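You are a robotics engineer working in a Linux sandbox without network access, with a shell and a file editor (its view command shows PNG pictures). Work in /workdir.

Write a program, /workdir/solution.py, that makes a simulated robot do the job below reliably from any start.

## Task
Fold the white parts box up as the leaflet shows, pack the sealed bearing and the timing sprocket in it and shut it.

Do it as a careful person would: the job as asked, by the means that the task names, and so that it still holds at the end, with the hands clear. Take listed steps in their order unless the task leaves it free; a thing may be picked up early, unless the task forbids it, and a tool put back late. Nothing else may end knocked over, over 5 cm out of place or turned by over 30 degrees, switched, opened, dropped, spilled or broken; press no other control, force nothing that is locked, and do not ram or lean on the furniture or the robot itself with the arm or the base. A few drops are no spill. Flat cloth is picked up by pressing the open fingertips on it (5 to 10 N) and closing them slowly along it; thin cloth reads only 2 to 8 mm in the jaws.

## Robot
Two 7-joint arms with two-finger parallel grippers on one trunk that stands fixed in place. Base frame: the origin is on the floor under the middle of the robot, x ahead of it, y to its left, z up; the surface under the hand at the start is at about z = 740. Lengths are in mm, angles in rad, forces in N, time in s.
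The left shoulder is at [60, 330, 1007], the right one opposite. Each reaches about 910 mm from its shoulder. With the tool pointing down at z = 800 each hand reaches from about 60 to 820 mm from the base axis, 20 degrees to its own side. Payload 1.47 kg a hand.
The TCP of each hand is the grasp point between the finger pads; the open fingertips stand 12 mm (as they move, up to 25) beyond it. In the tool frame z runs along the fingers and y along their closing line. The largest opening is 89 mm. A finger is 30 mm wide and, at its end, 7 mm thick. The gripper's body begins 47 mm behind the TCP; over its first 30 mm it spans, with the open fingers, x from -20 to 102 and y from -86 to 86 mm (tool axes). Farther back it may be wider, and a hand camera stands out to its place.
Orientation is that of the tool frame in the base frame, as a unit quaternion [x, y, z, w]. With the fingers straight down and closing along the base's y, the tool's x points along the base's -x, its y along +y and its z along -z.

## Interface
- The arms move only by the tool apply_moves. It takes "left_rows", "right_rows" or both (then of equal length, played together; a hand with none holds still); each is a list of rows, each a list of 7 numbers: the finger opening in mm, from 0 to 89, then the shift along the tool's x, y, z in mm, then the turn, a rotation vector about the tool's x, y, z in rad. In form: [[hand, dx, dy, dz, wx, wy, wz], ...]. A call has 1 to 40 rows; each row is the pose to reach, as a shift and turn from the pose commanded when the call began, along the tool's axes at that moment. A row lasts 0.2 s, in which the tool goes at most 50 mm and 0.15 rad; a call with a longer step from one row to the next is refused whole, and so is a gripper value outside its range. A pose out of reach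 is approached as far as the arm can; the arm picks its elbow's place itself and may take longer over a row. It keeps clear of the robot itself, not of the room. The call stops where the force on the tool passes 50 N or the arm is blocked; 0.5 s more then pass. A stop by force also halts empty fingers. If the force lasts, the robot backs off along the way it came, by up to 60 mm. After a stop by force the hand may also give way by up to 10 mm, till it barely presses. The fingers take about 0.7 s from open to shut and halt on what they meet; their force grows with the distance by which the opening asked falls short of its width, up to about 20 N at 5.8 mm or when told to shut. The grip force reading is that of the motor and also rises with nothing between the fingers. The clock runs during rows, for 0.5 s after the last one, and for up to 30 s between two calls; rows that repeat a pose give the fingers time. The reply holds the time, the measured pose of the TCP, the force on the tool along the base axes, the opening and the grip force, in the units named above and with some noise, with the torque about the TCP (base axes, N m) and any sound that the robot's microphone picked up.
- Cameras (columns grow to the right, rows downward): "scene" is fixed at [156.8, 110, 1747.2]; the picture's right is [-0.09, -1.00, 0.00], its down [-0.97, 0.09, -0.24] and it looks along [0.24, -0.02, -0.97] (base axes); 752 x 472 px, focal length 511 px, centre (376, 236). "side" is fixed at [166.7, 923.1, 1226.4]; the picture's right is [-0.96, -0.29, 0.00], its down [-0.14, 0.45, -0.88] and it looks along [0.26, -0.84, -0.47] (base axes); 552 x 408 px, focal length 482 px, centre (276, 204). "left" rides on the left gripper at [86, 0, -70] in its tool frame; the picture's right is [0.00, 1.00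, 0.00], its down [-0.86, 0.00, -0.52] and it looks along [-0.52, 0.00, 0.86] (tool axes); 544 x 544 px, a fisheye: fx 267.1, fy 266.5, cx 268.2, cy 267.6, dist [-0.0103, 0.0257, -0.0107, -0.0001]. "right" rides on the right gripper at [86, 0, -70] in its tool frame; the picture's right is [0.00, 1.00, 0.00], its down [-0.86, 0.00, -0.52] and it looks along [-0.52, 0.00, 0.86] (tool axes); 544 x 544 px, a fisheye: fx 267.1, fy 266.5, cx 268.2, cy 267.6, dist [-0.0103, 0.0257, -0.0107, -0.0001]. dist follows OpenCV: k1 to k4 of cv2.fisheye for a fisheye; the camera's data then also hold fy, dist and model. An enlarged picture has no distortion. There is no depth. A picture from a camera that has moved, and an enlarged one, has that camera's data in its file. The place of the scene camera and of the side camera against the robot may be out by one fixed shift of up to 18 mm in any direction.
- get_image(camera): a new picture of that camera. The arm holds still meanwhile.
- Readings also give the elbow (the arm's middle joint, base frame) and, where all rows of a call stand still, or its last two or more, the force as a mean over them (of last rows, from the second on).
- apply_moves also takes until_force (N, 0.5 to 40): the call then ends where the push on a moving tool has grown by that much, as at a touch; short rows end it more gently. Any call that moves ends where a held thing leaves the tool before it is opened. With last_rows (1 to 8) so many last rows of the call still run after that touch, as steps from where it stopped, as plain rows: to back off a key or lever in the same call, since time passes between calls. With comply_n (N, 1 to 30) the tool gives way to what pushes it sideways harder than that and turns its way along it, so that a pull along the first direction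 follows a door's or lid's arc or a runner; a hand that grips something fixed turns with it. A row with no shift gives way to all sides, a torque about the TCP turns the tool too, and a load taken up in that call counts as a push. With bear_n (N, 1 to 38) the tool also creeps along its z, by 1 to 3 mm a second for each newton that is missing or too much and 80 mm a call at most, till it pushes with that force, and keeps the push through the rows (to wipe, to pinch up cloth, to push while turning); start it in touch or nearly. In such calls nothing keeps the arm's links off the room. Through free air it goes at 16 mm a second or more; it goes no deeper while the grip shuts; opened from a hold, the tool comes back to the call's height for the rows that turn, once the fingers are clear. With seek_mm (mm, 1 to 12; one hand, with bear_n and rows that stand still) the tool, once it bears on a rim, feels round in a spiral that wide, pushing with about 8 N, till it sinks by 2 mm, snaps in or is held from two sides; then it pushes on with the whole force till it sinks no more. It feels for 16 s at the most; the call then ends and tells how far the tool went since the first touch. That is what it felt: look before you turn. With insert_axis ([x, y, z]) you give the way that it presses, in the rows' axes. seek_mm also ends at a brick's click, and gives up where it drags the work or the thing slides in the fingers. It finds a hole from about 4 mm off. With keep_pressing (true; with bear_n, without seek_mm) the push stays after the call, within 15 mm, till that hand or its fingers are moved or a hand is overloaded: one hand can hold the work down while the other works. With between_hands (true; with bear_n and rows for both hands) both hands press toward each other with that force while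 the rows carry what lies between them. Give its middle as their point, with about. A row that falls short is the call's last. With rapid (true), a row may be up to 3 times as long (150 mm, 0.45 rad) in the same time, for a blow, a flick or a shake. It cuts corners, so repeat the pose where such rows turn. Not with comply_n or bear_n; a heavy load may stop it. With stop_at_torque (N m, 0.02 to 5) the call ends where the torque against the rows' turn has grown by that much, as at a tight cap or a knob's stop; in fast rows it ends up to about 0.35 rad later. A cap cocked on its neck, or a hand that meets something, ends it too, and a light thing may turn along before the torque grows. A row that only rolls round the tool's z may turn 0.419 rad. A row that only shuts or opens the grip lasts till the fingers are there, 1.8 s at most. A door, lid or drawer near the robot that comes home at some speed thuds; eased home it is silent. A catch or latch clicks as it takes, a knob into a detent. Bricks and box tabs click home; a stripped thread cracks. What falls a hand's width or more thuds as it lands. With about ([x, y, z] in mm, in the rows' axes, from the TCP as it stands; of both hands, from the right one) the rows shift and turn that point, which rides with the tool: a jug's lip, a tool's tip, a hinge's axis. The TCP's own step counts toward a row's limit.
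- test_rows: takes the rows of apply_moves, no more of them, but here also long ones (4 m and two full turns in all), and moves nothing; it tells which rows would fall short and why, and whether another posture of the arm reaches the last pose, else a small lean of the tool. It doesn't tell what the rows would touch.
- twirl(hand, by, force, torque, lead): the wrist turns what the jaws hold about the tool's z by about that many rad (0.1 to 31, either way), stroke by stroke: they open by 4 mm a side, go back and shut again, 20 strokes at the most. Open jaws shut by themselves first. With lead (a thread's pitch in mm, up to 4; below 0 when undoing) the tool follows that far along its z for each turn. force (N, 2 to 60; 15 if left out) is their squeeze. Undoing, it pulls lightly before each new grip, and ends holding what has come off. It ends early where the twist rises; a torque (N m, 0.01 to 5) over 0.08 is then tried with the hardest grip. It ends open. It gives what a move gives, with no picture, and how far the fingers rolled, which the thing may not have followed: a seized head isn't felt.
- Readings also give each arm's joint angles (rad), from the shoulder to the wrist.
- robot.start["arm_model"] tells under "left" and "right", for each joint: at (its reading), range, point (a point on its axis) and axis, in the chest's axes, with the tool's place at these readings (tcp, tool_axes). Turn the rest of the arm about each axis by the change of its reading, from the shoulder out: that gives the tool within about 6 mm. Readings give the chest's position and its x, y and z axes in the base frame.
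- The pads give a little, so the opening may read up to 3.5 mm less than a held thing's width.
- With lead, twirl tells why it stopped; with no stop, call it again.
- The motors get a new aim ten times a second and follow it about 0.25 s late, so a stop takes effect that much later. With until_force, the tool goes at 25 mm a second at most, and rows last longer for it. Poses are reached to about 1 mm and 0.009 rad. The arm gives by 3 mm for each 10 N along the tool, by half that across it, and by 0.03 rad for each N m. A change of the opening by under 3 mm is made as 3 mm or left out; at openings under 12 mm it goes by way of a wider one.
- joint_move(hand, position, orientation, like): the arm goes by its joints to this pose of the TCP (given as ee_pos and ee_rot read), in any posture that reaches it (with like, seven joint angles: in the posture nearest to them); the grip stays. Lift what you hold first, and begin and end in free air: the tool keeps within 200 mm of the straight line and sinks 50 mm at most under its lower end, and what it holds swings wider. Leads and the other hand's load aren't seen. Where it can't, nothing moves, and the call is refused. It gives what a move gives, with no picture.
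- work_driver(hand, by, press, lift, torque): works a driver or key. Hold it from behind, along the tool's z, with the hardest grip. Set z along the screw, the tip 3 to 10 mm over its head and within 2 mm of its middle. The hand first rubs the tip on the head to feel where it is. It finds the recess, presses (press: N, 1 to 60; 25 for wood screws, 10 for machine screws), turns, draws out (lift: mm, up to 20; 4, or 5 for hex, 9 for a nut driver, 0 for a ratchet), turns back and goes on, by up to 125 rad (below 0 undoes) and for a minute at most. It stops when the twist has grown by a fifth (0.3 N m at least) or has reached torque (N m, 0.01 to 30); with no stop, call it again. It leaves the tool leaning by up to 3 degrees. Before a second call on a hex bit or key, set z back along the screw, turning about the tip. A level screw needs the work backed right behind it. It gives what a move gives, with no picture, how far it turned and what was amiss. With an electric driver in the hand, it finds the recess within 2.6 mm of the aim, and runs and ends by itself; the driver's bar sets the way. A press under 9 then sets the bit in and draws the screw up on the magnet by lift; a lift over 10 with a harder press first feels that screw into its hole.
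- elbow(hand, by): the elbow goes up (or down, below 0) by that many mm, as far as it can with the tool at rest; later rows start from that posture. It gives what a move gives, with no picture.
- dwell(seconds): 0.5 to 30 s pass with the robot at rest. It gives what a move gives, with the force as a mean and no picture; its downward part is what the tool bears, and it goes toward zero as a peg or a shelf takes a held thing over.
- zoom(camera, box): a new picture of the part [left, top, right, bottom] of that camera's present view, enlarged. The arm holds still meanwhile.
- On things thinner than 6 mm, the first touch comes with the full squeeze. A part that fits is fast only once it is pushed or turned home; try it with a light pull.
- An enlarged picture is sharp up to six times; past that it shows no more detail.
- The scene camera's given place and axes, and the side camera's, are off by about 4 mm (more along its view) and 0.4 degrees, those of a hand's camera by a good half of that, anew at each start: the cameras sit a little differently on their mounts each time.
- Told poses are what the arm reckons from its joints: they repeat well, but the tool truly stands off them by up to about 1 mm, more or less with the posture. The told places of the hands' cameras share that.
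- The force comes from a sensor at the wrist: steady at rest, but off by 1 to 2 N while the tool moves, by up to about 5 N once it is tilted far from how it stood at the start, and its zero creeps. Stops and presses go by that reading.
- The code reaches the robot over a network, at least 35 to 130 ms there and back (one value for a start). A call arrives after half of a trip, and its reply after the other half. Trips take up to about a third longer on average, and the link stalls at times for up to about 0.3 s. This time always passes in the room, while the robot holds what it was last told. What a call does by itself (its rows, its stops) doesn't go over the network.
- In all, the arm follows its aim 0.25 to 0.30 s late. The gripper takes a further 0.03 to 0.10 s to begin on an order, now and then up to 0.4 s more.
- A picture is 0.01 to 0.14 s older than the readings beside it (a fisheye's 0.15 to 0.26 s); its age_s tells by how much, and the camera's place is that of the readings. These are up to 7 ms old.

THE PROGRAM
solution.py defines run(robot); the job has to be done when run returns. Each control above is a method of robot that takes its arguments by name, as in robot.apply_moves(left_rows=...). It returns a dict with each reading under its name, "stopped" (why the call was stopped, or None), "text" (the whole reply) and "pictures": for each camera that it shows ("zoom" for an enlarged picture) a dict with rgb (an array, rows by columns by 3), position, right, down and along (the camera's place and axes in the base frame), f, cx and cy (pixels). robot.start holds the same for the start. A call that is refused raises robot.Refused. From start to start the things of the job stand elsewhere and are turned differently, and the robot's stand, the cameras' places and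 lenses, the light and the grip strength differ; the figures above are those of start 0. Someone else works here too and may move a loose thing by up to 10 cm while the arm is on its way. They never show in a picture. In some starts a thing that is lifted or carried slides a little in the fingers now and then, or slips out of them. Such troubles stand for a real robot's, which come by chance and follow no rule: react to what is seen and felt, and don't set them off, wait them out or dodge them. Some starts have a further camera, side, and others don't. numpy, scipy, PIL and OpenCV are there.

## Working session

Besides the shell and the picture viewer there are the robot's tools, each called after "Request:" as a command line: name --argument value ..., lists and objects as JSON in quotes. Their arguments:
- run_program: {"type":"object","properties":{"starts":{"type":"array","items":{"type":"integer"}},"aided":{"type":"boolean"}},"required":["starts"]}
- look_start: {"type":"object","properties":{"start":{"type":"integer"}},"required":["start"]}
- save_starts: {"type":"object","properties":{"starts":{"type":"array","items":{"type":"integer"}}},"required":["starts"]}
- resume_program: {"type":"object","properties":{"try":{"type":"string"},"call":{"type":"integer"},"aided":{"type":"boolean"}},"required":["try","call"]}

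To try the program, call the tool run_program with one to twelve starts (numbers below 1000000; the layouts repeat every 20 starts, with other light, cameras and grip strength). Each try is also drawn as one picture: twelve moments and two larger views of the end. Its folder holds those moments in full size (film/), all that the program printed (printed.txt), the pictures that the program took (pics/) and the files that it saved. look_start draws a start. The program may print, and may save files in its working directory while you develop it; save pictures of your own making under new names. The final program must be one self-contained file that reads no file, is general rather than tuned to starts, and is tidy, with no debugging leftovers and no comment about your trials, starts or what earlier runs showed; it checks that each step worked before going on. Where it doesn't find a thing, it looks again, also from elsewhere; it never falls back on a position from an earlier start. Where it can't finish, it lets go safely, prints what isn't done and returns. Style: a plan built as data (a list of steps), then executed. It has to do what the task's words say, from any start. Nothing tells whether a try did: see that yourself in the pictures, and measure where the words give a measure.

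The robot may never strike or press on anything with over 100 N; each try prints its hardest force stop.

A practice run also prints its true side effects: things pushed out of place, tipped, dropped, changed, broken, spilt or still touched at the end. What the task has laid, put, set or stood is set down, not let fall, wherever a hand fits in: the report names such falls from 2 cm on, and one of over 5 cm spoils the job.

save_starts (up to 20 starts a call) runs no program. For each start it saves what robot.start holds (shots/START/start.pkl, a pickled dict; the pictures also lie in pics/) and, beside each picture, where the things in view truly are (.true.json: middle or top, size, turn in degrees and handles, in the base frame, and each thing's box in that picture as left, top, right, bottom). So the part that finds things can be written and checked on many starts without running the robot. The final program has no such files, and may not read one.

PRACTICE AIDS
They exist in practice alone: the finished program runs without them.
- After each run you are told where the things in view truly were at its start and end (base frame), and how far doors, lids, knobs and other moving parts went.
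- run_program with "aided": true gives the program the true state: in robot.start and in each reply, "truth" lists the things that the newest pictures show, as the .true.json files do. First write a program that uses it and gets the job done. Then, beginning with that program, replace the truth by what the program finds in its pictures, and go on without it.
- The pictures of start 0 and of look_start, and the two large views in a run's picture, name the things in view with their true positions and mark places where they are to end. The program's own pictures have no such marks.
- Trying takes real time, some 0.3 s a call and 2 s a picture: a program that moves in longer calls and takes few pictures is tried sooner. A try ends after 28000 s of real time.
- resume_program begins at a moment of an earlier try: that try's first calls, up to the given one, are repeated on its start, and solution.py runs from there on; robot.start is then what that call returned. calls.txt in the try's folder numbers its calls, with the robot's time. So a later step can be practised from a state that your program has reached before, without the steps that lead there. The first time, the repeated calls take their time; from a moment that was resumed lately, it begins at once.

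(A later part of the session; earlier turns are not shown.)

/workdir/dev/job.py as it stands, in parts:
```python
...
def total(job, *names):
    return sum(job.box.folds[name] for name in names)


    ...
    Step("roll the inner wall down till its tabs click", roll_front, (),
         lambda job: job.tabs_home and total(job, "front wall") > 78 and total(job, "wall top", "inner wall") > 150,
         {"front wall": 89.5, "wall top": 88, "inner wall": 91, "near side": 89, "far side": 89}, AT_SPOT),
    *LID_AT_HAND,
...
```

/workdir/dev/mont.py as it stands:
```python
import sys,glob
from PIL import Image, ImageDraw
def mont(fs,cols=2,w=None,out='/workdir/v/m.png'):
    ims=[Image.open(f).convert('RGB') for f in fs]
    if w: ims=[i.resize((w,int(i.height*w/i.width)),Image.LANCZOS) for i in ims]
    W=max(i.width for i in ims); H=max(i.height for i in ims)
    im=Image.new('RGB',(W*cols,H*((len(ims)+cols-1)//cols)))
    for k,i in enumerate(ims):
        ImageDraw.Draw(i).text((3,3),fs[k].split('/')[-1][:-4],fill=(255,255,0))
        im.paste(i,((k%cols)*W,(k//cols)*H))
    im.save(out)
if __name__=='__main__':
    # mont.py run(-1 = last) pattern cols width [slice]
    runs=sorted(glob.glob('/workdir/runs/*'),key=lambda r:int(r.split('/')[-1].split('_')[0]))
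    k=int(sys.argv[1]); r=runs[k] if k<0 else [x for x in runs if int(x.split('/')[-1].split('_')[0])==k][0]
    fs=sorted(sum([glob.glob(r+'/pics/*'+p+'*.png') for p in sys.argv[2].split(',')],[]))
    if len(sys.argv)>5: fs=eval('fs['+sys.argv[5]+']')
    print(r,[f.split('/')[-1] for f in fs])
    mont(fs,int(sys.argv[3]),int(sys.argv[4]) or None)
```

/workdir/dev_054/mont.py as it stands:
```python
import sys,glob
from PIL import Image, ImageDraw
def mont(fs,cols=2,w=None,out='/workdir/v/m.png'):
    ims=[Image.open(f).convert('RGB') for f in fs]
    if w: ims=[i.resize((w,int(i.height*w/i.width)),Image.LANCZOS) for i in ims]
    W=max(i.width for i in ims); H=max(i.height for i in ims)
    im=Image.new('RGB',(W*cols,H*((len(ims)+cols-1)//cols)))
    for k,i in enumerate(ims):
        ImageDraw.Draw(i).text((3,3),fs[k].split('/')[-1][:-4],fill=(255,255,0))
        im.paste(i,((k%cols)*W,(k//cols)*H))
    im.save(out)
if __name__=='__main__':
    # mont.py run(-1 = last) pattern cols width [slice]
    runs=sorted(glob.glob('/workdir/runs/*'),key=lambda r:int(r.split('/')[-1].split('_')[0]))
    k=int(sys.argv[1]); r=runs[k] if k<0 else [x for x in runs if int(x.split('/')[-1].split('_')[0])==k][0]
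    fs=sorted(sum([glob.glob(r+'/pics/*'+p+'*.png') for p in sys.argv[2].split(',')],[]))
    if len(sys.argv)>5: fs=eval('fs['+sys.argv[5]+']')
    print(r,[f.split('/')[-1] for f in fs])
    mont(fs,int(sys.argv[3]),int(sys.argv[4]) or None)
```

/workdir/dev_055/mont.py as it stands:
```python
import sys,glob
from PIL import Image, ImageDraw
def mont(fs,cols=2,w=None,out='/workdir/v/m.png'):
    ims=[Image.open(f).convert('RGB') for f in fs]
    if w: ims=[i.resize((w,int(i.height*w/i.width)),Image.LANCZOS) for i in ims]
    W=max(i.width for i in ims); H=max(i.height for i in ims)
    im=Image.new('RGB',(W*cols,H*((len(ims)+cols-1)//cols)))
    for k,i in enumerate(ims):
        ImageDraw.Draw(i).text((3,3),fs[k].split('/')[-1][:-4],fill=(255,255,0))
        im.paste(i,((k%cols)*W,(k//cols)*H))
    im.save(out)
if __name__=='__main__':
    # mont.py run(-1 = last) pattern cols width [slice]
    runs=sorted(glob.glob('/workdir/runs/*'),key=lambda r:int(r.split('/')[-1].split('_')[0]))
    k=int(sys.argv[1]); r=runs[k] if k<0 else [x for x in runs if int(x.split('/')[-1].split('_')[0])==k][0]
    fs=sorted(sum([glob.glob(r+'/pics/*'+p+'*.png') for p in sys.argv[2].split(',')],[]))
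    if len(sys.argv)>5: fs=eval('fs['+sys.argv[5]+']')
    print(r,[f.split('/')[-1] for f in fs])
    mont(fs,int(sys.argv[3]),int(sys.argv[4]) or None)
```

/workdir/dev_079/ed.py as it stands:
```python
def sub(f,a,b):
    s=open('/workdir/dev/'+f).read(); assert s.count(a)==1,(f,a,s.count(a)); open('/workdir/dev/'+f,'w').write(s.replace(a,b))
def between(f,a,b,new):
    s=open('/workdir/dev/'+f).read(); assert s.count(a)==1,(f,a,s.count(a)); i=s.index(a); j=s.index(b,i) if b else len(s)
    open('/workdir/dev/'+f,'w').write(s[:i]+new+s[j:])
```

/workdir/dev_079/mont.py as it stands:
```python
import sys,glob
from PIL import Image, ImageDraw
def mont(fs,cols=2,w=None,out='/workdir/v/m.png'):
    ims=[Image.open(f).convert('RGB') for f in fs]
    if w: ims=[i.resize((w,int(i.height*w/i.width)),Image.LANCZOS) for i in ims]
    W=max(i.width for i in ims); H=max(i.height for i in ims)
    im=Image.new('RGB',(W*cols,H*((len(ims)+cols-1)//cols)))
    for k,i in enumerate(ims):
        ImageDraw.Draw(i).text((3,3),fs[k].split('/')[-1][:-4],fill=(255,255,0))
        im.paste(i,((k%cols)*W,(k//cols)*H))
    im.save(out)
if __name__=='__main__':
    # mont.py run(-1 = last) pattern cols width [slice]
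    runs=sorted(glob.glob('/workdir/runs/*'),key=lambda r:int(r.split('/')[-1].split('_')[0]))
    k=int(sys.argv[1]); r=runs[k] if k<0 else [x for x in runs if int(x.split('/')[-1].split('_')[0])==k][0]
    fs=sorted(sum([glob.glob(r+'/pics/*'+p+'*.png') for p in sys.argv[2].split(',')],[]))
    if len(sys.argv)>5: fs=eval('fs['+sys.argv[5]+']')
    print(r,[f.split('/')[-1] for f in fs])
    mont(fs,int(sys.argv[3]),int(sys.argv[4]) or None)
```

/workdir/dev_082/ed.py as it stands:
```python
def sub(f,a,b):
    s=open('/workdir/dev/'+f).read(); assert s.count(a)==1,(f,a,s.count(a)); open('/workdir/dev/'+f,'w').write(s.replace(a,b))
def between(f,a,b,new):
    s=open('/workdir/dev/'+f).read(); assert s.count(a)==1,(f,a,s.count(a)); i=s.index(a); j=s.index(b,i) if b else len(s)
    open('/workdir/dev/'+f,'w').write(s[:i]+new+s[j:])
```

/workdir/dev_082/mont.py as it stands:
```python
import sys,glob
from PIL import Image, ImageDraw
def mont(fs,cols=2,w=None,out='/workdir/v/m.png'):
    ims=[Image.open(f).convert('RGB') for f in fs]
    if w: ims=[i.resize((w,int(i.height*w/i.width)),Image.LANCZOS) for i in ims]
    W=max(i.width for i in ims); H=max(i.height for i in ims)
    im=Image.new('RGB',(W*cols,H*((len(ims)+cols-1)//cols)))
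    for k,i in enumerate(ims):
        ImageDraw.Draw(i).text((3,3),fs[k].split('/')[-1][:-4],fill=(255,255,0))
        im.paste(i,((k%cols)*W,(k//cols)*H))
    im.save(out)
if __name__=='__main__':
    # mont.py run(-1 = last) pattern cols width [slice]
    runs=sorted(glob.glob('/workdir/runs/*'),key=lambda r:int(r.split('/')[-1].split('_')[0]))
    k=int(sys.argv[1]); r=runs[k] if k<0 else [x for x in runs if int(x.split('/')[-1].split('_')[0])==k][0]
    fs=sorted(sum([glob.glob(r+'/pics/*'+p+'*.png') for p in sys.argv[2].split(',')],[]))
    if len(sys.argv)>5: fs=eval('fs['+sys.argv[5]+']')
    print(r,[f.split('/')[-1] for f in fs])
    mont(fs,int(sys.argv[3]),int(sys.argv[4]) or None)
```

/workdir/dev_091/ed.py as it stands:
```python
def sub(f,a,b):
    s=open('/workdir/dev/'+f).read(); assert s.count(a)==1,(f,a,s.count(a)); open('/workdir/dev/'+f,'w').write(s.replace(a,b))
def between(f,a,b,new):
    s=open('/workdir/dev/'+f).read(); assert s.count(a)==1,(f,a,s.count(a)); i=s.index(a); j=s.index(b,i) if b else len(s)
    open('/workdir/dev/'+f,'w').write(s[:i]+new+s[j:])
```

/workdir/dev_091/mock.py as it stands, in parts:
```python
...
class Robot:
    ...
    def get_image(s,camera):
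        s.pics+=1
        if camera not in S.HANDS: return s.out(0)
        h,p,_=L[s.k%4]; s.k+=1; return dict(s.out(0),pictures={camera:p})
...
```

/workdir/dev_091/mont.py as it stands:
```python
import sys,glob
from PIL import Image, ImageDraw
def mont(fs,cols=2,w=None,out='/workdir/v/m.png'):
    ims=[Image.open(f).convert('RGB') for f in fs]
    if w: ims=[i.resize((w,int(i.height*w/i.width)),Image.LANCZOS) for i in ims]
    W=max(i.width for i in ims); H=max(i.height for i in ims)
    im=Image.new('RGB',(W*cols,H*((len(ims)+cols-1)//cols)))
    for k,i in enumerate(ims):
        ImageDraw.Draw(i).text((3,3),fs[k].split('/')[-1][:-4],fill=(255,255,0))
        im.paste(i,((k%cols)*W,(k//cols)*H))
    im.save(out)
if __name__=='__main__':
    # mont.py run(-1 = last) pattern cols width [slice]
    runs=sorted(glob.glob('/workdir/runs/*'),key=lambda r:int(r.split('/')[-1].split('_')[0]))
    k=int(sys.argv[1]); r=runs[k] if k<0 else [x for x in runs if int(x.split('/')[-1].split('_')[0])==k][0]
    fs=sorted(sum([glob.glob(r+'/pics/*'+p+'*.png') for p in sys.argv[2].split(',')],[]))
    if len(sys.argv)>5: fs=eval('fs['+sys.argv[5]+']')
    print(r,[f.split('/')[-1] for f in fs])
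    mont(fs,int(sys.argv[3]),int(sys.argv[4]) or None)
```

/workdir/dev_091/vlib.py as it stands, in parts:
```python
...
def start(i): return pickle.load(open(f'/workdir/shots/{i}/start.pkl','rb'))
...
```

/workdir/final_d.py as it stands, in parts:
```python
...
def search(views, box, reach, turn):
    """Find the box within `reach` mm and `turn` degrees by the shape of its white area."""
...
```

```bash
cd /workdir; for s in 135 137; do echo $s; grep -v 'apply_moves$\|get_image$' runs/096_start$s/calls.txt | tr '\n' ';' | cut -c1-900; echo; done; python3 - <<'E'
import sys,glob; sys.path.insert(0,'dev')
from mont import mont
f=sorted(glob.glob('/workdir/runs/096_start135/pics/*.png'))
print(len(f),[x.split('/')[-1] for x in f[-6:]])
mont(f[-2:],2,544)
E
cd dev; ./mk "UNTIL='roll the inner wall down till its tabs click'" "ATTEMPTS=3"
```

```text
135
1 1.2 s joint_move;2 3.5 s joint_move;62 92.4 s joint_move;88 128.3 s joint_move;95 135.9 s joint_move;97 138.6 s joint_move;143 220.1 s dwell;182 302.3 s dwell;374 653.2 s joint_move;424 733.2 s joint_move;474 811.0 s joint_move;524 890.4 s joint_move;574 967.5 s joint_move;

137
1 1.2 s joint_move;2 3.3 s joint_move;103 147.8 s joint_move;158 243.7 s dwell;197 326.5 s dwell;204 339.1 s joint_move;290 507.0 s joint_move;356 630.2 s joint_move;428 741.6 s joint_move;494 855.0 s joint_move;522 911.1 s dwell;563 990.5 s dwell;577 1013.5 s joint_move;704 1239.5 s dwell;

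78 ['580_left.png', '581_right.png', '586_right.png', '587_left.png', '632_left.png', '633_right.png']
```

View /workdir/v/m.png

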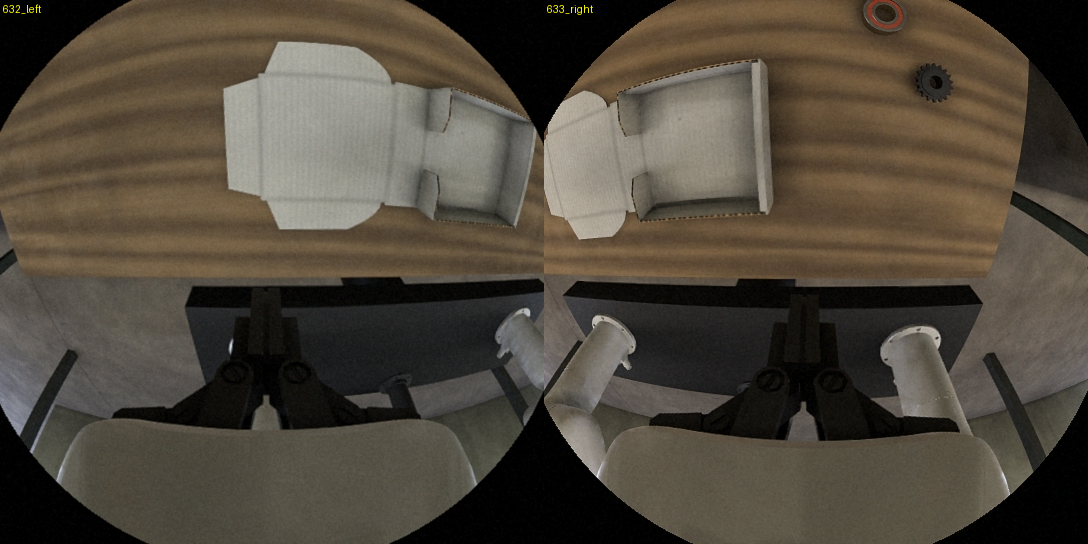

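Request:
run_program --starts '[135,137]' --aided true

```text
start 135: the program ran to its end; ended at 802 s after 476 calls; force stops 0; side effects: none; picture: runs/097_start135/film.png
truly, at the start (base frame, mm): white parts box middle [406.0, 133.0, 741.0], turned -5.0 degrees; sealed bearing middle [494.0, -111.0, 749.0], turned -134.0 degrees; white parts box inside top [407.0, 134.0, 743.0], turned -5.0 degrees; timing sprocket middle [576.0, -114.0, 750.0], turned 164.0 degrees; white parts box right side middle [518.0, 123.0, 741.0], turned to 0.0 degrees (shut 90.0, open 0.0); white parts box back wall middle [417.0, 250.0, 741.0], turned to -0.0 degrees (shut 90.0, open 0.0); white parts box right back ear middle [528.0, 239.0, 741.0], turned to 0.0 degrees (shut 90.0, open 0.0); white parts box front wall middle [396.0, 16.0, 741.0], turned to -0.0 degrees (shut 90.0, open 0.0); white parts box left side middle [295.0, 143.0, 741.0], turned to 0.0 degrees (shut 90.0, open 0.0); white parts box right front ear middle [507.0, 6.0, 741.0], turned to -0.0 degrees (shut 90.0, open 0.0); white parts box wall top middle [393.0, -13.0, 741.0], turned to -0.0 degrees (shut 90.0, open 0.0); white parts box left back ear middle [305.0, 259.0, 741.0], turned to 0.0 degrees (shut 90.0, open 0.0); white parts box inner wall middle [391.0, -41.0, 741.0], turned to 0.0 degrees (shut 90.0, open 0.0); white parts box left front ear middle [284.0, 26.0, 741.0], turned to -0.0 degrees (shut 90.0, open 0.0); white parts box lid middle [427.0, 361.0, 741.0], turned to 0.0 degrees (shut 90.0, open 0.0); white parts box right lid wing middle [529.0, 355.0, 741.0], turned to 0.0 degrees (shut 90.0, open 0.0)
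truly, at the end (base frame, mm): white parts box middle [436.0, 9.0, 742.0], turned 0.0 degrees; sealed bearing middle [595.0, -216.0, 749.0], turned -134.0 degrees; white parts box inside top [436.0, 11.0, 743.0], turned 0.0 degrees; timing sprocket middle [515.0, -280.0, 750.0], turned 164.0 degrees; white parts box wall top middle [436.0, -80.0, 793.0], turned to 90.0 degrees (shut 90.0, open 0.0); white parts box left front ear middle [379.0, -80.0, 767.0], turned to 89.6 degrees (shut 90.0, open 0.0); white parts box front wall middle [436.0, -83.0, 767.0], turned to 89.4 degrees (shut 90.0, open 0.0); white parts box inner wall middle [436.0, -76.0, 767.0], turned to 89.2 degrees (shut 90.0, open 0.0); white parts box lid flap middle [435.0, 346.0, 742.0], turned to 0.0 degrees (shut 90.0, open 0.0); white parts box right front ear middle [494.0, -79.0, 767.0], turned to 89.6 degrees (shut 90.0, open 0.0); white parts box left side middle [349.0, 9.0, 767.0], turned to 89.6 degrees (shut 90.0, open 0.0); white parts box left lid wing middle [333.0, 241.0, 742.0], turned to 0.0 degrees (shut 90.0, open 0.0); white parts box lid middle [435.0, 238.0, 742.0], turned to -0.0 degrees (shut 90.0, open 0.0); white parts box right side middle [523.0, 9.0, 767.0], turned to 89.3 degrees (shut 90.0, open 0.0); white parts box right lid wing middle [537.0, 242.0, 742.0], turned to 0.0 degrees (shut 90.0, open 0.0); white parts box left back ear middle [378.0, 97.0, 767.0], turned to 89.4 degrees (shut 90.0, open 0.0)
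truly, parts that move: white parts box right side turns from 90 (shut) to 0 (open) degrees: 0 at the start, 0 to 143.1 on the way, 89.3 at the end; white parts box back wall turns from 90 (shut) to 0 (open) degrees: -0 at the start, -0.1 to -0 on the way, 0 at the end; white parts box right back ear turns from 90 (shut) to 0 (open) degrees: 0 at the start, -19.1 to 171.5 on the way, 89.8 at the end; white parts box front wall turns from 90 (shut) to 0 (open) degrees: -0 at the start, -0 to 90.6 on the way, 89.4 at the end; white parts box left side turns from 90 (shut) to 0 (open) degrees: 0 at the start, 0 to 145.1 on the way, 89.6 at the end; white parts box right front ear turns from 90 (shut) to 0 (open) degrees: -0 at the start, -19.1 to 172 on the way, 89.6 at the end; white parts box wall top turns from 90 (shut) to 0 (open) degrees: -0 at the start, -0 to 98.1 on the way, 90 at the end; white parts box left back ear turns from 90 (shut) to 0 (open) degrees: 0 at the start, -24.9 to 171 on the way, 89.4 at the end
Could not roll the inner wall down till its tabs click: its check does not hold.
Not done: roll the inner wall down till its tabs click

start 137: the program ran to its end; ended at 657 s after 380 calls; force stops 0; side effects: none; picture: runs/097_start137/film.png
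truly, at the start (base frame, mm): white parts box middle [504.0, 113.0, 741.0], turned -19.0 degrees; sealed bearing middle [416.0, -100.0, 749.0], turned -39.0 degrees; white parts box inside top [505.0, 115.0, 743.0], turned -19.0 degrees; timing sprocket middle [602.0, -87.0, 750.0], turned -48.0 degrees; white parts box inner wall middle [447.0, -52.0, 741.0], turned to 0.0 degrees (shut 90.0, open 0.0); white parts box left side middle [398.0, 150.0, 741.0], turned to 0.0 degrees (shut 90.0, open 0.0); white parts box wall top middle [456.0, -25.0, 741.0], turned to -0.0 degrees (shut 90.0, open 0.0); white parts box left back ear middle [437.0, 260.0, 741.0], turned to 0.0 degrees (shut 90.0, open 0.0); white parts box front wall middle [466.0, 2.0, 741.0], turned to -0.0 degrees (shut 90.0, open 0.0); white parts box back wall middle [543.0, 224.0, 741.0], turned to -0.0 degrees (shut 90.0, open 0.0); white parts box right front ear middle [571.0, -35.0, 741.0], turned to -0.0 degrees (shut 90.0, open 0.0); white parts box left front ear middle [360.0, 39.0, 741.0], turned to -0.0 degrees (shut 90.0, open 0.0); white parts box right side middle [610.0, 76.0, 741.0], turned to 0.0 degrees (shut 90.0, open 0.0); white parts box left lid wing middle [485.0, 366.0, 741.0], turned to 0.0 degrees (shut 90.0, open 0.0); white parts box right back ear middle [649.0, 186.0, 741.0], turned to 0.0 degrees (shut 90.0, open 0.0); white parts box lid middle [580.0, 329.0, 741.0], turned to 0.0 degrees (shut 90.0, open 0.0)
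truly, at the end (base frame, mm): white parts box middle [480.0, 18.0, 742.0], turned -2.0 degrees; sealed bearing middle [407.0, -268.0, 749.0], turned -37.0 degrees; white parts box inside top [480.0, 20.0, 743.0], turned -2.0 degrees; timing sprocket middle [657.0, -186.0, 750.0], turned -47.0 degrees; white parts box wall top middle [478.0, -70.0, 793.0], turned to 89.8 degrees (shut 90.0, open 0.0); white parts box left front ear middle [420.0, -68.0, 767.0], turned to 89.6 degrees (shut 90.0, open 0.0); white parts box front wall middle [478.0, -73.0, 767.0], turned to 89.4 degrees (shut 90.0, open 0.0); white parts box inner wall middle [478.0, -66.0, 767.0], turned to 89.4 degrees (shut 90.0, open 0.0); white parts box left lid wing middle [385.0, 254.0, 742.0], turned to 0.1 degrees (shut 90.0, open 0.0); white parts box lid flap middle [489.0, 355.0, 742.0], turned to 0.0 degrees (shut 90.0, open 0.0); white parts box left side middle [394.0, 21.0, 767.0], turned to 89.2 degrees (shut 90.0, open 0.0); white parts box right front ear middle [535.0, -71.0, 767.0], turned to 89.6 degrees (shut 90.0, open 0.0); white parts box lid middle [487.0, 248.0, 741.0], turned to 0.0 degrees (shut 90.0, open 0.0); white parts box left back ear middle [424.0, 109.0, 767.0], turned to 89.3 degrees (shut 90.0, open 0.0); white parts box right side middle [567.0, 16.0, 767.0], turned to 89.2 degrees (shut 90.0, open 0.0); white parts box back wall middle [484.0, 136.0, 741.0], turned to -0.0 degrees (shut 90.0, open 0.0)
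truly, parts that move: white parts box inner wall turns from 90 (shut) to 0 (open) degrees: 0 at the start, 0 to 108.8 on the way, 89.4 at the end; white parts box left side turns from 90 (shut) to 0 (open) degrees: 0 at the start, 0 to 144.5 on the way, 89.2 at the end; white parts box wall top turns from 90 (shut) to 0 (open) degrees: -0 at the start, -0 to 98.3 on the way, 89.8 at the end; white parts box left back ear turns from 90 (shut) to 0 (open) degrees: 0 at the start, -23.2 to 171 on the way, 89.3 at the end; white parts box front wall turns from 90 (shut) to 0 (open) degrees: -0 at the start, -0 to 90.7 on the way, 89.4 at the end; white parts box back wall turns from 90 (shut) to 0 (open) degrees: -0 at the start, -0.1 to -0 on the way, -0 at the end; white parts box right front ear turns from 90 (shut) to 0 (open) degrees: -0 at the start, -18.9 to 170.9 on the way, 89.6 at the end; white parts box left front ear turns from 90 (shut) to 0 (open) degrees: -0 at the start, -23.3 to 171 on the way, 89.6 at the end
TROUBLE move the bearing out of the way : a move was cut short (stopped in row 3 (right hand): the held thing left the tool; the commanded pose is now the measured one)
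The box is folded, packed and shut.
```

```bash
cd /workdir; cp final_d.py solution.py; cd dev; ./lg 097_start135 'raise the front' 'END' 200 | grep -v '^ bear\|^ feel\|^ roll' | cut -c1-170; cat tr.py; cat rl.py | head -50
```

```text
== raise the front wall t=493 call=288
 confirm 0.82 moved 0.8
 bench 0.1 [0.3 4.8]
 touch [105.4 1.2] [2.7 0.1]
 seat [105.1 -0. ] [5.1 2.9]
 bite [104.7 0.1] [5.4 0.8]
 seat [104.7 0.1] [4.7 2.9]
 bite [104.5 0.2] [6. 2.7]
 prise -3.3 [71. 69.6] [4.5 2.4]
 top | L [-2.1 40.4 6.8] F[1. -0.2 22.9] w0 R [0.2 -78. 60.3] F[0. -0.7 5.6] w0 |
 flat | L [-2.1 40.4 6.8] F[1. -0.2 22.4] w0 R [-0.5 -80.6 53. ] F[2.7 2.1 23.1] w0 |
 over | L [-2.1 40.4 6.8] F[0.6 -0.1 23.1] w0 R [-0.5 -31.6 60. ] F[-0.6 -0.1 1.4] w0 |
 hook | L [-2.1 40.4 6.8] F[0.5 0. 22.9] w0 R [0.1 -38.4 26.2] F[-0.3 1.5 4.2] w0 |
 true [444.4 3.4 -0.4] F=50 T=55 I=15 b[152.2 -218.2 9. ] s[72.7 -282.8 10. ] tilt 0
 seen [445.2 2.5 -0.3] F=51 T=40 I=30 agree 0.97
 VISION ERR [0.8 -0.9 0.2] {'T': -14, 'I': 15}
 parts b[151.8 -217.8] s[72.2 -283.6] []
== roll the inner wall down till its tabs click t=566 call=326
 confirm 0.81 moved 1.2
 MSG heard: click, click
 above | L [-1.8 39.1 6.9] F[1.7 -1.4 22.9] w0 R [-0.4 -87.7 66.1] F[0. 0. 0.] w0 |
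 pressed | L [-1.9 39.1 6.9] F[1.7 -1.2 22.7] w0 R [-2.3 -89.1 54.8] F[0.2 -0.4 7.3] w0 |
 pressed | L [-1.9 39.1 6.9] F[1.7 -1.2 22.6] w0 R [-2.4 -89. 54.3] F[1.8 1.2 12.6] w0 |
 pressed | L [-2. 39.1 6.9] F[1.7 -1.2 22.4] w0 R [-2.5 -89.2 53.8] F[2.3 1.1 22.3] w0 |
 pressed | L [-2. 39.1 6.9] F[1.6 -1.2 22.2] w0 R [-2.5 -89.2 53.6] F[3.5 2.5 28.6] w0 |
 true [442.2 5.4 0. ] F=89 T=90 I=89 b[152.8 -221.4 9. ] s[72.8 -285.4 10. ] tilt 0
 seen [443.4 5.3 -0. ] F=88 T=66 I=79 agree 0.99
 VISION ERR [1.2 -0. -0. ] {'T': -24, 'I': -10}
 parts b[152.7 -221.3] s[73.3 -287.1] []
 confirm 0.93 moved 1.0
 above | L [-1.4 39.3 6.7] F[2.1 -1. 22.6] w0 R [-0.2 -88.3 66.2] F[0. 0. 0.] w0 |
 pressed | L [-1.5 39.2 6.7] F[2.1 -0.7 22.5] w0 R [-2. -89.5 54.2] F[1.1 1.9 5.2] w0 |
 pressed | L [-1.5 39.3 6.7] F[2.1 -0.8 22.4] w0 R [-2. -89.4 54. ] F[2.2 1.8 13.8] w0 |
 pressed | L [-1.6 39.3 6.7] F[2.1 -0.9 22.2] w0 R [-2. -89.4 53.8] F[3.8 2.3 20.1] w0 |
 pressed | L [-2. 39.4 6.8] F[2.1 -0.8 21.9] w0 R [-2.4 -89.5 53.6] F[3.3 3. 27.4] w0 |
 true [439.8 6.6 0. ] F=89 T=90 I=89 b[155.2 -222.6 9. ] s[75.2 -286.6 10. ] tilt 0
 seen [440.9 6.5 0.1] F=88 T=66 I=79 W-=1 agree 0.99
 VISION ERR [1.1 -0.1 0.1] {'T': -24, 'I': -10}
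 parts b[154.8 -222.7] s[74.7 -288.2] []
 confirm 0.90 moved 1.1
 above | L [-2.9 40. 6.9] F[2.6 -1. 21.5] w0 R [-0.3 -87.9 66.1] F[0. 0. 0.] w0 |
 pressed | L [-2.9 40. 6.9] F[2.5 -1. 21.1] w0 R [-1.7 -89.1 54.2] F[1.4 0.5 5.5] w0 |
 pressed | L [-2.7 40.1 6.7] F[2.8 -1.1 21.1] w0 R [-1.8 -89.1 53.9] F[1.9 1.7 14.1] w0 |
 pressed | L [-2.8 40. 6.7] F[2.7 -1.2 21. ] w0 R [-1.8 -89.2 53.8] F[3.7 2.1 20.5] w0 |
 pressed | L [-2.9 40. 6.7] F[2.8 -1.3 20.8] w0 R [-2.1 -89.2 53.4] F[2.8 2.8 27.8] w0 |
 true [436.2 8.9 0. ] F=89 T=90 I=89 b[158.8 -224.9 9. ] s[78.8 -288.9 10. ] tilt 0
 seen [437. 8.9 0.3] F=89 T=59 I=79 agree 0.99
 VISION ERR [0.7 0. 0.3] {'T': -31, 'I': -10}
 parts b[158. -225.6] s[78. -290.5] []
END t= 802.2
import json,glob,numpy as np,collections,sys
sys.path.insert(0,'/workdir/dev'); from lib import *
def truth(s):
    T={}
    for f in glob.glob(f'/workdir/shots/{s}/pics/*.true.json'):
        for t in json.load(open(f))['things']: T[t['name'].replace('white parts box','').strip()]=t
    ys={'lid flap':336,'lid':230,'back wall':117,'front wall':-117,'inner wall':-175,'':0,'wall top':-146}
    n=[k for k in ys if k in T]; c=np.polyfit([ys[k] for k in n],[T[k]['centre'][:2] for k in n],1)
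    yaw=np.degrees(np.arctan2(c[0][1],c[0][0]))-90
    return T,A([*T['']['centre'][:2],740.]),yaw
if __name__=='__main__':
  acc=collections.defaultdict(list)
  for s in range(20):
    T,o,yaw=truth(s); B=Rz(yaw)
    for n,t in T.items():
        if 'pivot' in t:
            for k in ('pivot','centre'): acc[n,k].append((A(t[k])-o)@B)
    print(s,o[:2],round(yaw,1),'B',((A(T['sealed bearing']['centre'])-o)@B)[:2],'S',((A(T['timing sprocket']['centre'])-o)@B)[:2], (((A(T['leaflet']['centre'])-o)@B)[:2],T['leaflet']['yaw']) if 'leaflet' in T else '')
  for k in sorted(acc): print(k,np.mean(acc[k],0)[:2],end='; ')
# replay the looks of an unaided run from its pictures: rl.py RUN [skip spec]
import sys; sys.path.insert(0,'/workdir/dev')
from vlib import *
g={'LOG':lambda *a:0,'PEEK':lambda *a:0,'SCORES':{}}
exec(''.join(open('/workdir/dev/'+f).read() for f in ('core.py','model.py','eyes.py','ops.py','job.py')),g)
SH=dict(zip(g['NAMES'][1:],[None]*14)); SH=dict(zip(['near side','far side','near front ear','far front ear','near back ear','far back ear','front wall','wall top','inner wall','back wall','lid','near wing','far wing','flap'],'S- S+ Ef- Ef+ Eb- Eb+ F T I B L W- W+ P'.split()))
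def ang(b): return f"{b.numbers()[:3].round(1)} "+' '.join(f"{SH[k]}{b.folds[k]:.0f}" for k in SH if abs(b.folds[k])>.6)
cams={h:g['Camera']() for h in g['HANDS']}
def load(run):
    fs=sorted(f for f in glob.glob(f'/workdir/runs/{run}/pics/*.json') if ('left' in f or 'right' in f) and '/000' not in f and 'true' not in f)
    G=[]
    for f in fs:
        n=int(f.split('/')[-1].split('_')[0]); h=f.split('_')[-1][:-5]
        p={k:np.array(v) if isinstance(v,list) else v for k,v in json.load(open(f)).items()}; p['rgb']=np.array(Image.open(f[:-4]+'png').convert('RGB'))
        if G and G[-1][-1][0]==n-1: G[-1].append((n,h,p))
        else: G.append([(n,h,p)])
    return G
def V(*groups): return [g['View'](p,cams[h]) for gr in groups for n,h,p in gr]
def is_look(gr): return len(gr)==2 and gr[0][1]=='left' and all(abs(p['position'][2]-1080)<4 for _,_,p in gr)
if __name__=='__main__':
    G=load(sys.argv[1])
    for i,gr in enumerate(G): print(i,[(n,h) for n,h,p in gr],'LOOK' if is_look(gr) else '',end=' | ')
```

```bash
cd /workdir; diff <(cut -d' ' -f1,2,4 runs/096_start137/calls.txt | head -400) <(cut -d' ' -f1,2,4 runs/097_start137/calls.txt) | head -5; grep '^==' runs/097_start137/log.txt; awk '$4!="apply_moves"{printf "%s:%s:%s ",$1,$2,substr($4,1,3)}' runs/096_start137/calls.txt
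```

```text
3,43c3,43
< 3 4.7 apply_moves
< 4 5.9 apply_moves
< 5 6.0 get_image
< 6 6.1 get_image
== find the blank and the parts t=0 call=0
== move the bearing out of the way t=13 call=11
== move the sprocket out of the way t=80 call=58
== slide the blank to a free place t=115 call=84
== calibrate the cameras t=145 call=105
== calibrate the hands' height t=158 call=115
== fold the near side t=174 call=128
== fold the far side t=250 call=166
== fold the near front ear t=335 call=207
== fold the far front ear t=375 call=227
== fold the near back ear t=420 call=249
== fold the far back ear t=461 call=271
== raise the front wall t=500 call=291
== roll the inner wall down till its tabs click t=573 call=328
1:1.2:joi 2:3.3:joi 5:6.0:get 6:6.1:get 10:12.7:get 11:12.8:get 17:25.5:get 20:28.9:get 36:51.0:get 37:51.1:get 43:62.1:get 46:65.4:get 58:82.2:get 59:82.3:get 65:93.8:get 68:97.2:get 84:119.2:get 85:119.3:get 90:127.2:get 91:127.2:get 103:147.8:joi 105:148.9:get 106:149.0:get 110:156.4:get 111:156.5:get 115:163.2:get 116:163.3:get 121:170.2:get 122:170.2:get 135:189.9:get 136:190.0:get 158:243.7:dwe 165:254.5:get 166:254.6:get 172:268.0:get 173:268.1:get 197:326.5:dwe 204:339.1:joi 206:340.1:get 207:340.2:get 213:353.2:get 214:353.3:get 226:379.7:get 227:379.8:get 233:393.6:get 234:393.7:get 246:420.2:get 247:420.3:get 253:432.9:get 254:433.0:get 266:459.2:get 267:459.3:get 273:472.2:get 274:472.3:get 286:498.6:get 287:498.7:get 290:507.0:joi 294:512.7:get 295:512.8:get 324:575.4:get 325:575.4:get 330:587.4:get 331:587.5:get 356:630.2:joi 358:631.3:get 359:631.4:get 364:640.8:get 365:640.9:get 376:658.6:get 377:658.6:get 382:667.9:get 383:668.0:get 428:741.6:joi 430:742.7:get 431:742.8:get 436:752.6:get 437:752.7:get 449:771.5:get 450:771.6:get 455:779.6:get 456:779.7:get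 489:845.9:get 490:846.0:get 494:855.0:joi 498:861.3:get 499:861.4:get 522:911.1:dwe 532:927.7:get 533:927.8:get 539:940.8:get 540:940.8:get 563:990.5:dwe 573:1006.3:get 574:1006.4:get 577:1013.5:joi 581:1019.6:get 582:1019.7:get 609:1076.8:get 610:1076.9:get 615:1087.5:get 616:1087.6:get 631:1113.7:get 632:1113.8:get 638:1124.5:get 641:1128.0:get 656:1151.8:get 657:1151.9:get 663:1162.3:get 666:1165.8:get 682:1190.1:get 683:1190.2:get 687:1196.3:get 689:1198.0:get 704:1239.5:dwe 711:1248.2:get 712:1248.3:get 
```

```bash
cd /workdir; python3 - <<'E'
import glob,re,numpy as np
rows=[]
for f in sorted(glob.glob('runs/0[5-9]*/log.txt')):
    step='';clicks=0;tr=None;last=None
    for l in open(f):
        if l.startswith('=='): step=l[3:].split(' t=')[0]
        if 'heard' in l: clicks+=l.count('click')
        if not step.startswith('roll'): continue
        g=lambda k:(lambda m:int(m[1]) if m else 0)(re.search(r' %s[=?](-?\d+)'%k,l))
        if 'pressed |' in l: last=l.split('w0 R')[1][:48]
        if l.strip().startswith('true'): tr=(g('F'),g('T'),g('I'))
        if l.strip().startswith('seen') and tr:
            rows.append((f.split('/')[1],clicks,tr,(g('F'),g('T'),g('I')),last)); last=None
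locked=[r for r in rows if r[2][0]>85 and r[2][1]+r[2][2]>175]
print(len(rows),len(locked))
s=np.array([r[3][1]+r[3][2] for r in locked]); print('seen sum, locked',np.sort(s)[:14]); print('seen F',np.sort([r[3][0] for r in locked])[:6]); print('clicks',np.bincount([r[1] for r in locked]))
for r in locked:
    if r[1]<2: print('few clicks',r)
for r in rows:
    if r not in locked: print(r)
E
grep -n 'heard' runs/090_start80/log.txt; sed -n '372,386p' runs/090_start80/calls.txt | tr '\n' ';'
```

```text
129 103
seen sum, locked [138 145 145 157 164 164 164 165 165 165 165 165 165 165]
seen F [83 83 84 84 84 88]
clicks [  1   0 102]
few clicks ('064_start52', 0, (90, 80, 99), (89, 84, 85), None)
('054_start12', 0, (50, 51, 14), (51, 39, 27), None)
('055_start24', 0, (49, 51, 15), (49, 40, 29), None)
('064_start52', 0, (51, 45, 7), (51, 37, 18), None)
('074_start80', 0, (47, 36, 69), (46, 44, 54), ' [ -1.5 -89.2  53.9] F[ 4.   2.9 27.6] w0 |\n')
('074_start84', 0, (49, 51, 15), (49, 41, 27), None)
('075_start80', 0, (47, 36, 70), (46, 44, 53), ' [ -0.9 -89.8  53.7] F[ 3.9  2.1 28.9] w0 | S-=9')
('075_start80', 0, (52, 23, 70), (49, 38, 57), None)
('075_start80', 0, (52, 20, 70), (48, 41, 52), None)
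('076_start80', 0, (48, 37, 69), (47, 43, 53), ' [ -0.9 -88.3  53.8] F[ 4.   2.5 28.6] w0 | S-=9')
('076_start80', 0, (47, 37, 71), (47, 55, 54), ' [ -1.3 -89.5  53.9] F[ 6.   2.4 28. ] w0 | S-=9')
('077_start80', 0, (46, 37, 69), (45, 55, 53), ' [ -1.1 -89.3  53.8] F[ 3.7  1.9 29.6] w0 | S-=9')
('077_start80', 0, (52, 35, 72), (51, 55, 52), ' [ -1.3 -87.2  53.1] F[ 2.2  1.8 31.2] w0 | S-=9')
('079_start80', 0, (46, 31, 58), (44, 45, 48), None)
('079_start80', 0, (46, 31, 58), (43, 45, 48), None)
('079_start80', 0, (46, 11, 65), (41, 39, 43), None)
('079_start80', 0, (46, 2, 65), (41, 34, 40), None)
('079_start80', 0, (46, 3, 65), (42, 32, 42), None)
('079_start80', 0, (46, 2, 65), (42, 30, 42), None)
('079_start92', 0, (51, 53, 14), (54, 37, 31), None)
('079_start95', 0, (51, 54, 14), (53, 39, 32), None)
('080_start55', 0, (48, 53, 18), (48, 41, 31), None)
('082_start55', 0, (51, 55, 16), (51, 39, 35), None)
('082_start61', 0, (58, 52, 19), (58, 42, 31), None)
('082_start63', 0, (62, 59, 2), (62, 27, 38), None)
('082_start66', 0, (52, 53, 14), (52, 40, 30), None)
('090_start80', 0, (51, 57, 53), (48, 45, 52), None)
214:  MSG heard: click, click
372 659.5 s apply_moves;373 661.1 s apply_moves;374 662.5 s apply_moves;375 664.0 s apply_moves;376 665.8 s apply_moves;377 667.9 s apply_moves;378 669.3 s apply_moves;379 670.3 s apply_moves;380 671.1 s apply_moves;381 673.3 s apply_moves;382 674.8 s apply_moves;383 675.6 s apply_moves;384 677.2 s apply_moves;385 678.0 s apply_moves;386 679.0 s apply_moves;
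```

```bash
cd /workdir/dev; python3 - <<'E'
from ed import sub
sub('job.py','''         lambda job: job.tabs_home and total(job, "front wall") > 78 and total(job, "wall top", "inner wall") > 150,
''','''         lambda job: job.tabs_home and total(job, "front wall") > 78,   # unless locked, the wall springs back
''')
E
cd ..; python3 - <<'E'
import glob,re,numpy as np,collections
K={'fold the near side':(['S-'],76),'fold the far side':(['S\\+'],76),'fold the near front ear':(['Ef-'],72),'fold the far front ear':(['Ef\\+'],72),'fold the near back ear':(['Eb-'],72),'fold the far back ear':(['Eb\\+'],72),'raise the front wall':(['F','T','I'],90),'fold the back wall':(['B'],9),'fold the near wing':(['W-'],89),'fold the far wing':(['W\\+'],89),'fold the flap':(['P'],45),'crease the lid':(['L'],25),'shut the lid':(['B','L'],176)}
R=collections.defaultdict(list)
for f in sorted(glob.glob('runs/07[4-9]*/log.txt')+glob.glob('runs/0[89]*/log.txt')):
    step='';tr=None
    for l in open(f):
        if l.startswith('=='): step=l[3:].split(' t=')[0]
        if step not in K: continue
        g=lambda k:(lambda m:int(m[1]) if m else 0)(re.search(r' %s[=?](-?\d+)'%k,l))
        if l.strip().startswith('true'): tr=sum(map(g,K[step][0]))
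        if l.strip().startswith('seen') and tr is not None and 'agree' in l: R[step].append((sum(map(g,K[step][0])),tr))
for k,v in R.items():
    v=np.array(v); ok=v[v[:,1]>=K[k][1]]; no=v[v[:,1]<K[k][1]]
    print(k,'limit',K[k][1],'n',len(ok),'lowest seen',np.sort(ok[:,0])[:5],'| not done: highest seen',np.sort(no[:,0])[-4:])
E
cat > solution.py <<'E'
import numpy as np
def run(robot):
    print({k:np.round(v,1).tolist() for k,v in robot.start.items() if k.endswith(('pos','force','width','torque'))})
    for c in ('scene','side','left','right'):
        try: r=robot.get_image(camera=c)
        except Exception as e: print(c,'none'); continue
        t=r['truth']; t=t['things'] if isinstance(t,dict) else t
        print(c,[(x['name'][16:],x.get('now',x.get('tilt')),x['centre']) for x in t if 'now' in x and abs(x['now'])>.3 or x['name'].endswith('box')])
E
```

```text
fold the near side limit 76 n 62 lowest seen [85 85 85 85 85] | not done: highest seen [1 1 1 2]
fold the far side limit 76 n 63 lowest seen [ 1 83 83 84 84] | not done: highest seen [1 1 1 1]
fold the near front ear limit 72 n 62 lowest seen [89 89 89 89 89] | not done: highest seen [-10 -10]
fold the far front ear limit 72 n 62 lowest seen [89 89 89 89 89] | not done: highest seen [-3]
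fold the near back ear limit 72 n 62 lowest seen [87 87 87 88 88] | not done: highest seen []
fold the far back ear limit 72 n 62 lowest seen [86 87 87 87 87] | not done: highest seen []
raise the front wall limit 90 n 67 lowest seen [101 101 116 116 117] | not done: highest seen []
fold the back wall limit 9 n 50 lowest seen [24 24 24 24 24] | not done: highest seen []
fold the near wing limit 89 n 49 lowest seen [97 97 97 97 97] | not done: highest seen [-3 -3 -3  1]
fold the far wing limit 89 n 49 lowest seen [98 98 98 98 99] | not done: highest seen [0]
fold the flap limit 45 n 49 lowest seen [55 56 56 56 56] | not done: highest seen [0]
crease the lid limit 25 n 49 lowest seen [27 29 29 30 31] | not done: highest seen []
shut the lid limit 176 n 49 lowest seen [179 179 179 179 179] | not done: highest seen [166 166 166 166]
```

Request:
resume_program --try "090_start80" --call 378 --aided true

```text
start 80: the program ran to its end; ended at 670 s after 4 calls; force stops 0; side effects: parts carton is still touched; parts carton front is still touched; parts carton inner is still touched; picture: runs/098_start80/film.png
truly, at the start (base frame, mm): white parts box middle [485.0, 130.0, 741.0], turned 24.0 degrees; sealed bearing middle [465.0, -147.0, 749.0], turned -23.0 degrees; white parts box inside top [484.0, 132.0, 743.0], turned 24.0 degrees; timing sprocket middle [294.0, -72.0, 750.0], turned 38.0 degrees; white parts box left front ear middle [429.0, -22.0, 741.0], turned to -0.0 degrees (shut 90.0, open 0.0); white parts box inner wall middle [555.0, -30.0, 741.0], turned to 0.0 degrees (shut 90.0, open 0.0); white parts box wall top middle [544.0, -4.0, 741.0], turned to -0.0 degrees (shut 90.0, open 0.0); white parts box back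 wall middle [438.0, 238.0, 741.0], turned to -0.0 degrees (shut 90.0, open 0.0); white parts box front wall middle [532.0, 23.0, 741.0], turned to -0.0 degrees (shut 90.0, open 0.0); white parts box right back ear middle [540.0, 282.0, 741.0], turned to 0.0 degrees (shut 90.0, open 0.0); white parts box lid middle [393.0, 340.0, 741.0], turned to 0.0 degrees (shut 90.0, open 0.0); white parts box right side middle [588.0, 175.0, 741.0], turned to 0.0 degrees (shut 90.0, open 0.0); white parts box left back ear middle [335.0, 192.0, 741.0], turned to 0.0 degrees (shut 90.0, open 0.0); white parts box left side middle [382.0, 85.0, 741.0], turned to 0.0 degrees (shut 90.0, open 0.0); white parts box right lid wing middle [485.0, 384.0, 741.0], turned to 0.0 degrees (shut 90.0, open 0.0); white parts box left lid wing middle [298.0, 302.0, 741.0], turned to 0.0 degrees (shut 90.0, open 0.0)
truly, at the end (base frame, mm): white parts box middle [449.0, 7.0, 743.0], turned 1.0 degrees; sealed bearing middle [525.0, -269.0, 749.0], turned -23.0 degrees; white parts box inside top [449.0, 9.0, 744.0], turned 1.0 degrees; timing sprocket middle [267.0, -184.0, 750.0], turned 37.0 degrees; white parts box front wall middle [451.0, -84.0, 769.0], turned to 89.2 degrees (shut 90.0, open 0.0); white parts box inner wall middle [451.0, -74.0, 772.0], turned to 98.6 degrees (shut 90.0, open 0.0); white parts box wall top middle [451.0, -81.0, 796.0], turned to 73.3 degrees (shut 90.0, open 0.0); white parts box left front ear middle [394.0, -82.0, 769.0], turned to 89.6 degrees (shut 90.0, open 0.0); white parts box right front ear middle [508.0, -79.0, 769.0], turned to 89.6 degrees (shut 90.0, open 0.0); white parts box left back ear middle [389.0, 94.0, 767.0], turned to 90.2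 degrees (shut 90.0, open 0.0); white parts box right back ear middle [505.0, 98.0, 767.0], turned to 88.8 degrees (shut 90.0, open 0.0); white parts box back wall middle [446.0, 125.0, 741.0], turned to 0.7 degrees (shut 90.0, open 0.0); white parts box left side middle [363.0, 6.0, 768.0], turned to 89.7 degrees (shut 90.0, open 0.0); white parts box right side middle [536.0, 10.0, 768.0], turned to 89.8 degrees (shut 90.0, open 0.0); white parts box lid middle [444.0, 236.0, 741.0], turned to -0.0 degrees (shut 90.0, open 0.0); white parts box left lid wing middle [342.0, 238.0, 742.0], turned to 0.0 degrees (shut 90.0, open 0.0)
truly, parts that move: white parts box left front ear turns from 90 (shut) to 0 (open) degrees: -0 at the start, -18.5 to 170 on the way, 89.6 at the end; white parts box inner wall turns from 90 (shut) to 0 (open) degrees: 0 at the start, 0 to 98.6 on the way, 98.6 at the end; white parts box wall top turns from 90 (shut) to 0 (open) degrees: -0 at the start, -0 to 97.1 on the way, 73.3 at the end; white parts box back wall turns from 90 (shut) to 0 (open) degrees: -0 at the start, -0.1 to 0.7 on the way, 0.7 at the end; white parts box front wall turns from 90 (shut) to 0 (open) degrees: -0 at the start, -0 to 90.7 on the way, 89.2 at the end; white parts box right back ear turns from 90 (shut) to 0 (open) degrees: 0 at the start, -20.6 to 169.8 on the way, 88.8 at the end; white parts box lid turns from 90 (shut) to 0 (open) degrees: 0 at the start, 0 to 0.1 on the way, -0 at the end; white parts box right side turns from 90 (shut) to 0 (open) degrees: 0 at the start, 0 to 143.6 on the way, 89.8 at the end
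{'left_ee_pos': [447.2, 52.1, 770.3], 'left_contact_force': [1.0, -1.3, 24.4], 'left_mean force': [1.2, -1.4, 24.5], 'left_torque': [0.2, -0.1, -0.0], 'left_width': 0.0, 'left_gripper_force': 21.1, 'right_ee_pos': [450.5, -81.2, 772.6], 'right_contact_force': [0.8, -2.3, -6.7], 'right_mean force': [1.0, -2.1, -6.5], 'right_torque': [-0.1, -0.0, 0.0], 'right_width': 16.4, 'right_gripper_force': 17.9}
scene [('', 1, [449.0, 7.0, 743.0]), ('front wall', 89.1, [451.0, -84.0, 769.0]), ('inner wall', 98.5, [451.0, -74.0, 772.0]), ('wall top', 73.4, [451.0, -81.0, 796.0]), ('left front ear', 89.6, [394.0, -82.0, 769.0]), ('right front ear', 89.6, [509.0, -80.0, 769.0]), ('left back ear', 90.2, [389.0, 94.0, 767.0]), ('right back ear', 88.8, [505.0, 98.0, 767.0]), ('back wall', 0.7, [446.0, 125.0, 741.0]), ('left side', 89.7, [363.0, 6.0, 768.0]), ('right side', 89.8, [536.0, 10.0, 768.0])]
side [('', 1, [449.0, 7.0, 743.0]), ('front wall', 89.1, [451.0, -84.0, 769.0]), ('inner wall', 98.5, [451.0, -74.0, 772.0]), ('wall top', 73.3, [451.0, -81.0, 796.0]), ('left front ear', 89.6, [394.0, -82.0, 769.0]), ('right front ear', 89.6, [508.0, -80.0, 769.0]), ('left back ear', 90.2, [389.0, 94.0, 767.0]), ('right back ear', 88.8, [505.0, 98.0, 767.0]), ('back wall', 0.7, [446.0, 125.0, 741.0]), ('left side', 89.7, [363.0, 6.0, 768.0]), ('right side', 89.8, [536.0, 10.0, 768.0])]
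left [('', 1, [449.0, 7.0, 743.0]), ('front wall', 89.1, [451.0, -84.0, 769.0]), ('inner wall', 98.5, [451.0, -74.0, 772.0]), ('wall top', 73.3, [451.0, -81.0, 796.0]), ('left front ear', 89.6, [394.0, -82.0, 769.0]), ('right front ear', 89.6, [508.0, -79.0, 769.0]), ('left back ear', 90.2, [389.0, 94.0, 767.0]), ('right back ear', 88.8, [505.0, 98.0, 767.0]), ('back wall', 0.7, [446.0, 125.0, 741.0]), ('left side', 89.7, [363.0, 6.0, 768.0]), ('right side', 89.8, [536.0, 10.0, 768.0])]
right [('', 1, [449.0, 7.0, 743.0]), ('front wall', 89.2, [451.0, -84.0, 769.0]), ('inner wall', 98.5, [451.0, -74.0, 772.0]), ('wall top', 73.3, [451.0, -81.0, 796.0]), ('left front ear', 89.6, [394.0, -82.0, 769.0]), ('right front ear', 89.6, [508.0, -79.0, 769.0]), ('left back ear', 90.2, [389.0, 94.0, 767.0]), ('right back ear', 88.8, [505.0, 98.0, 767.0]), ('back wall', 0.7, [446.0, 125.0, 741.0]), ('left side', 89.7, [363.0, 6.0, 768.0]), ('right side', 89.8, [536.0, 10.0, 768.0])]
```

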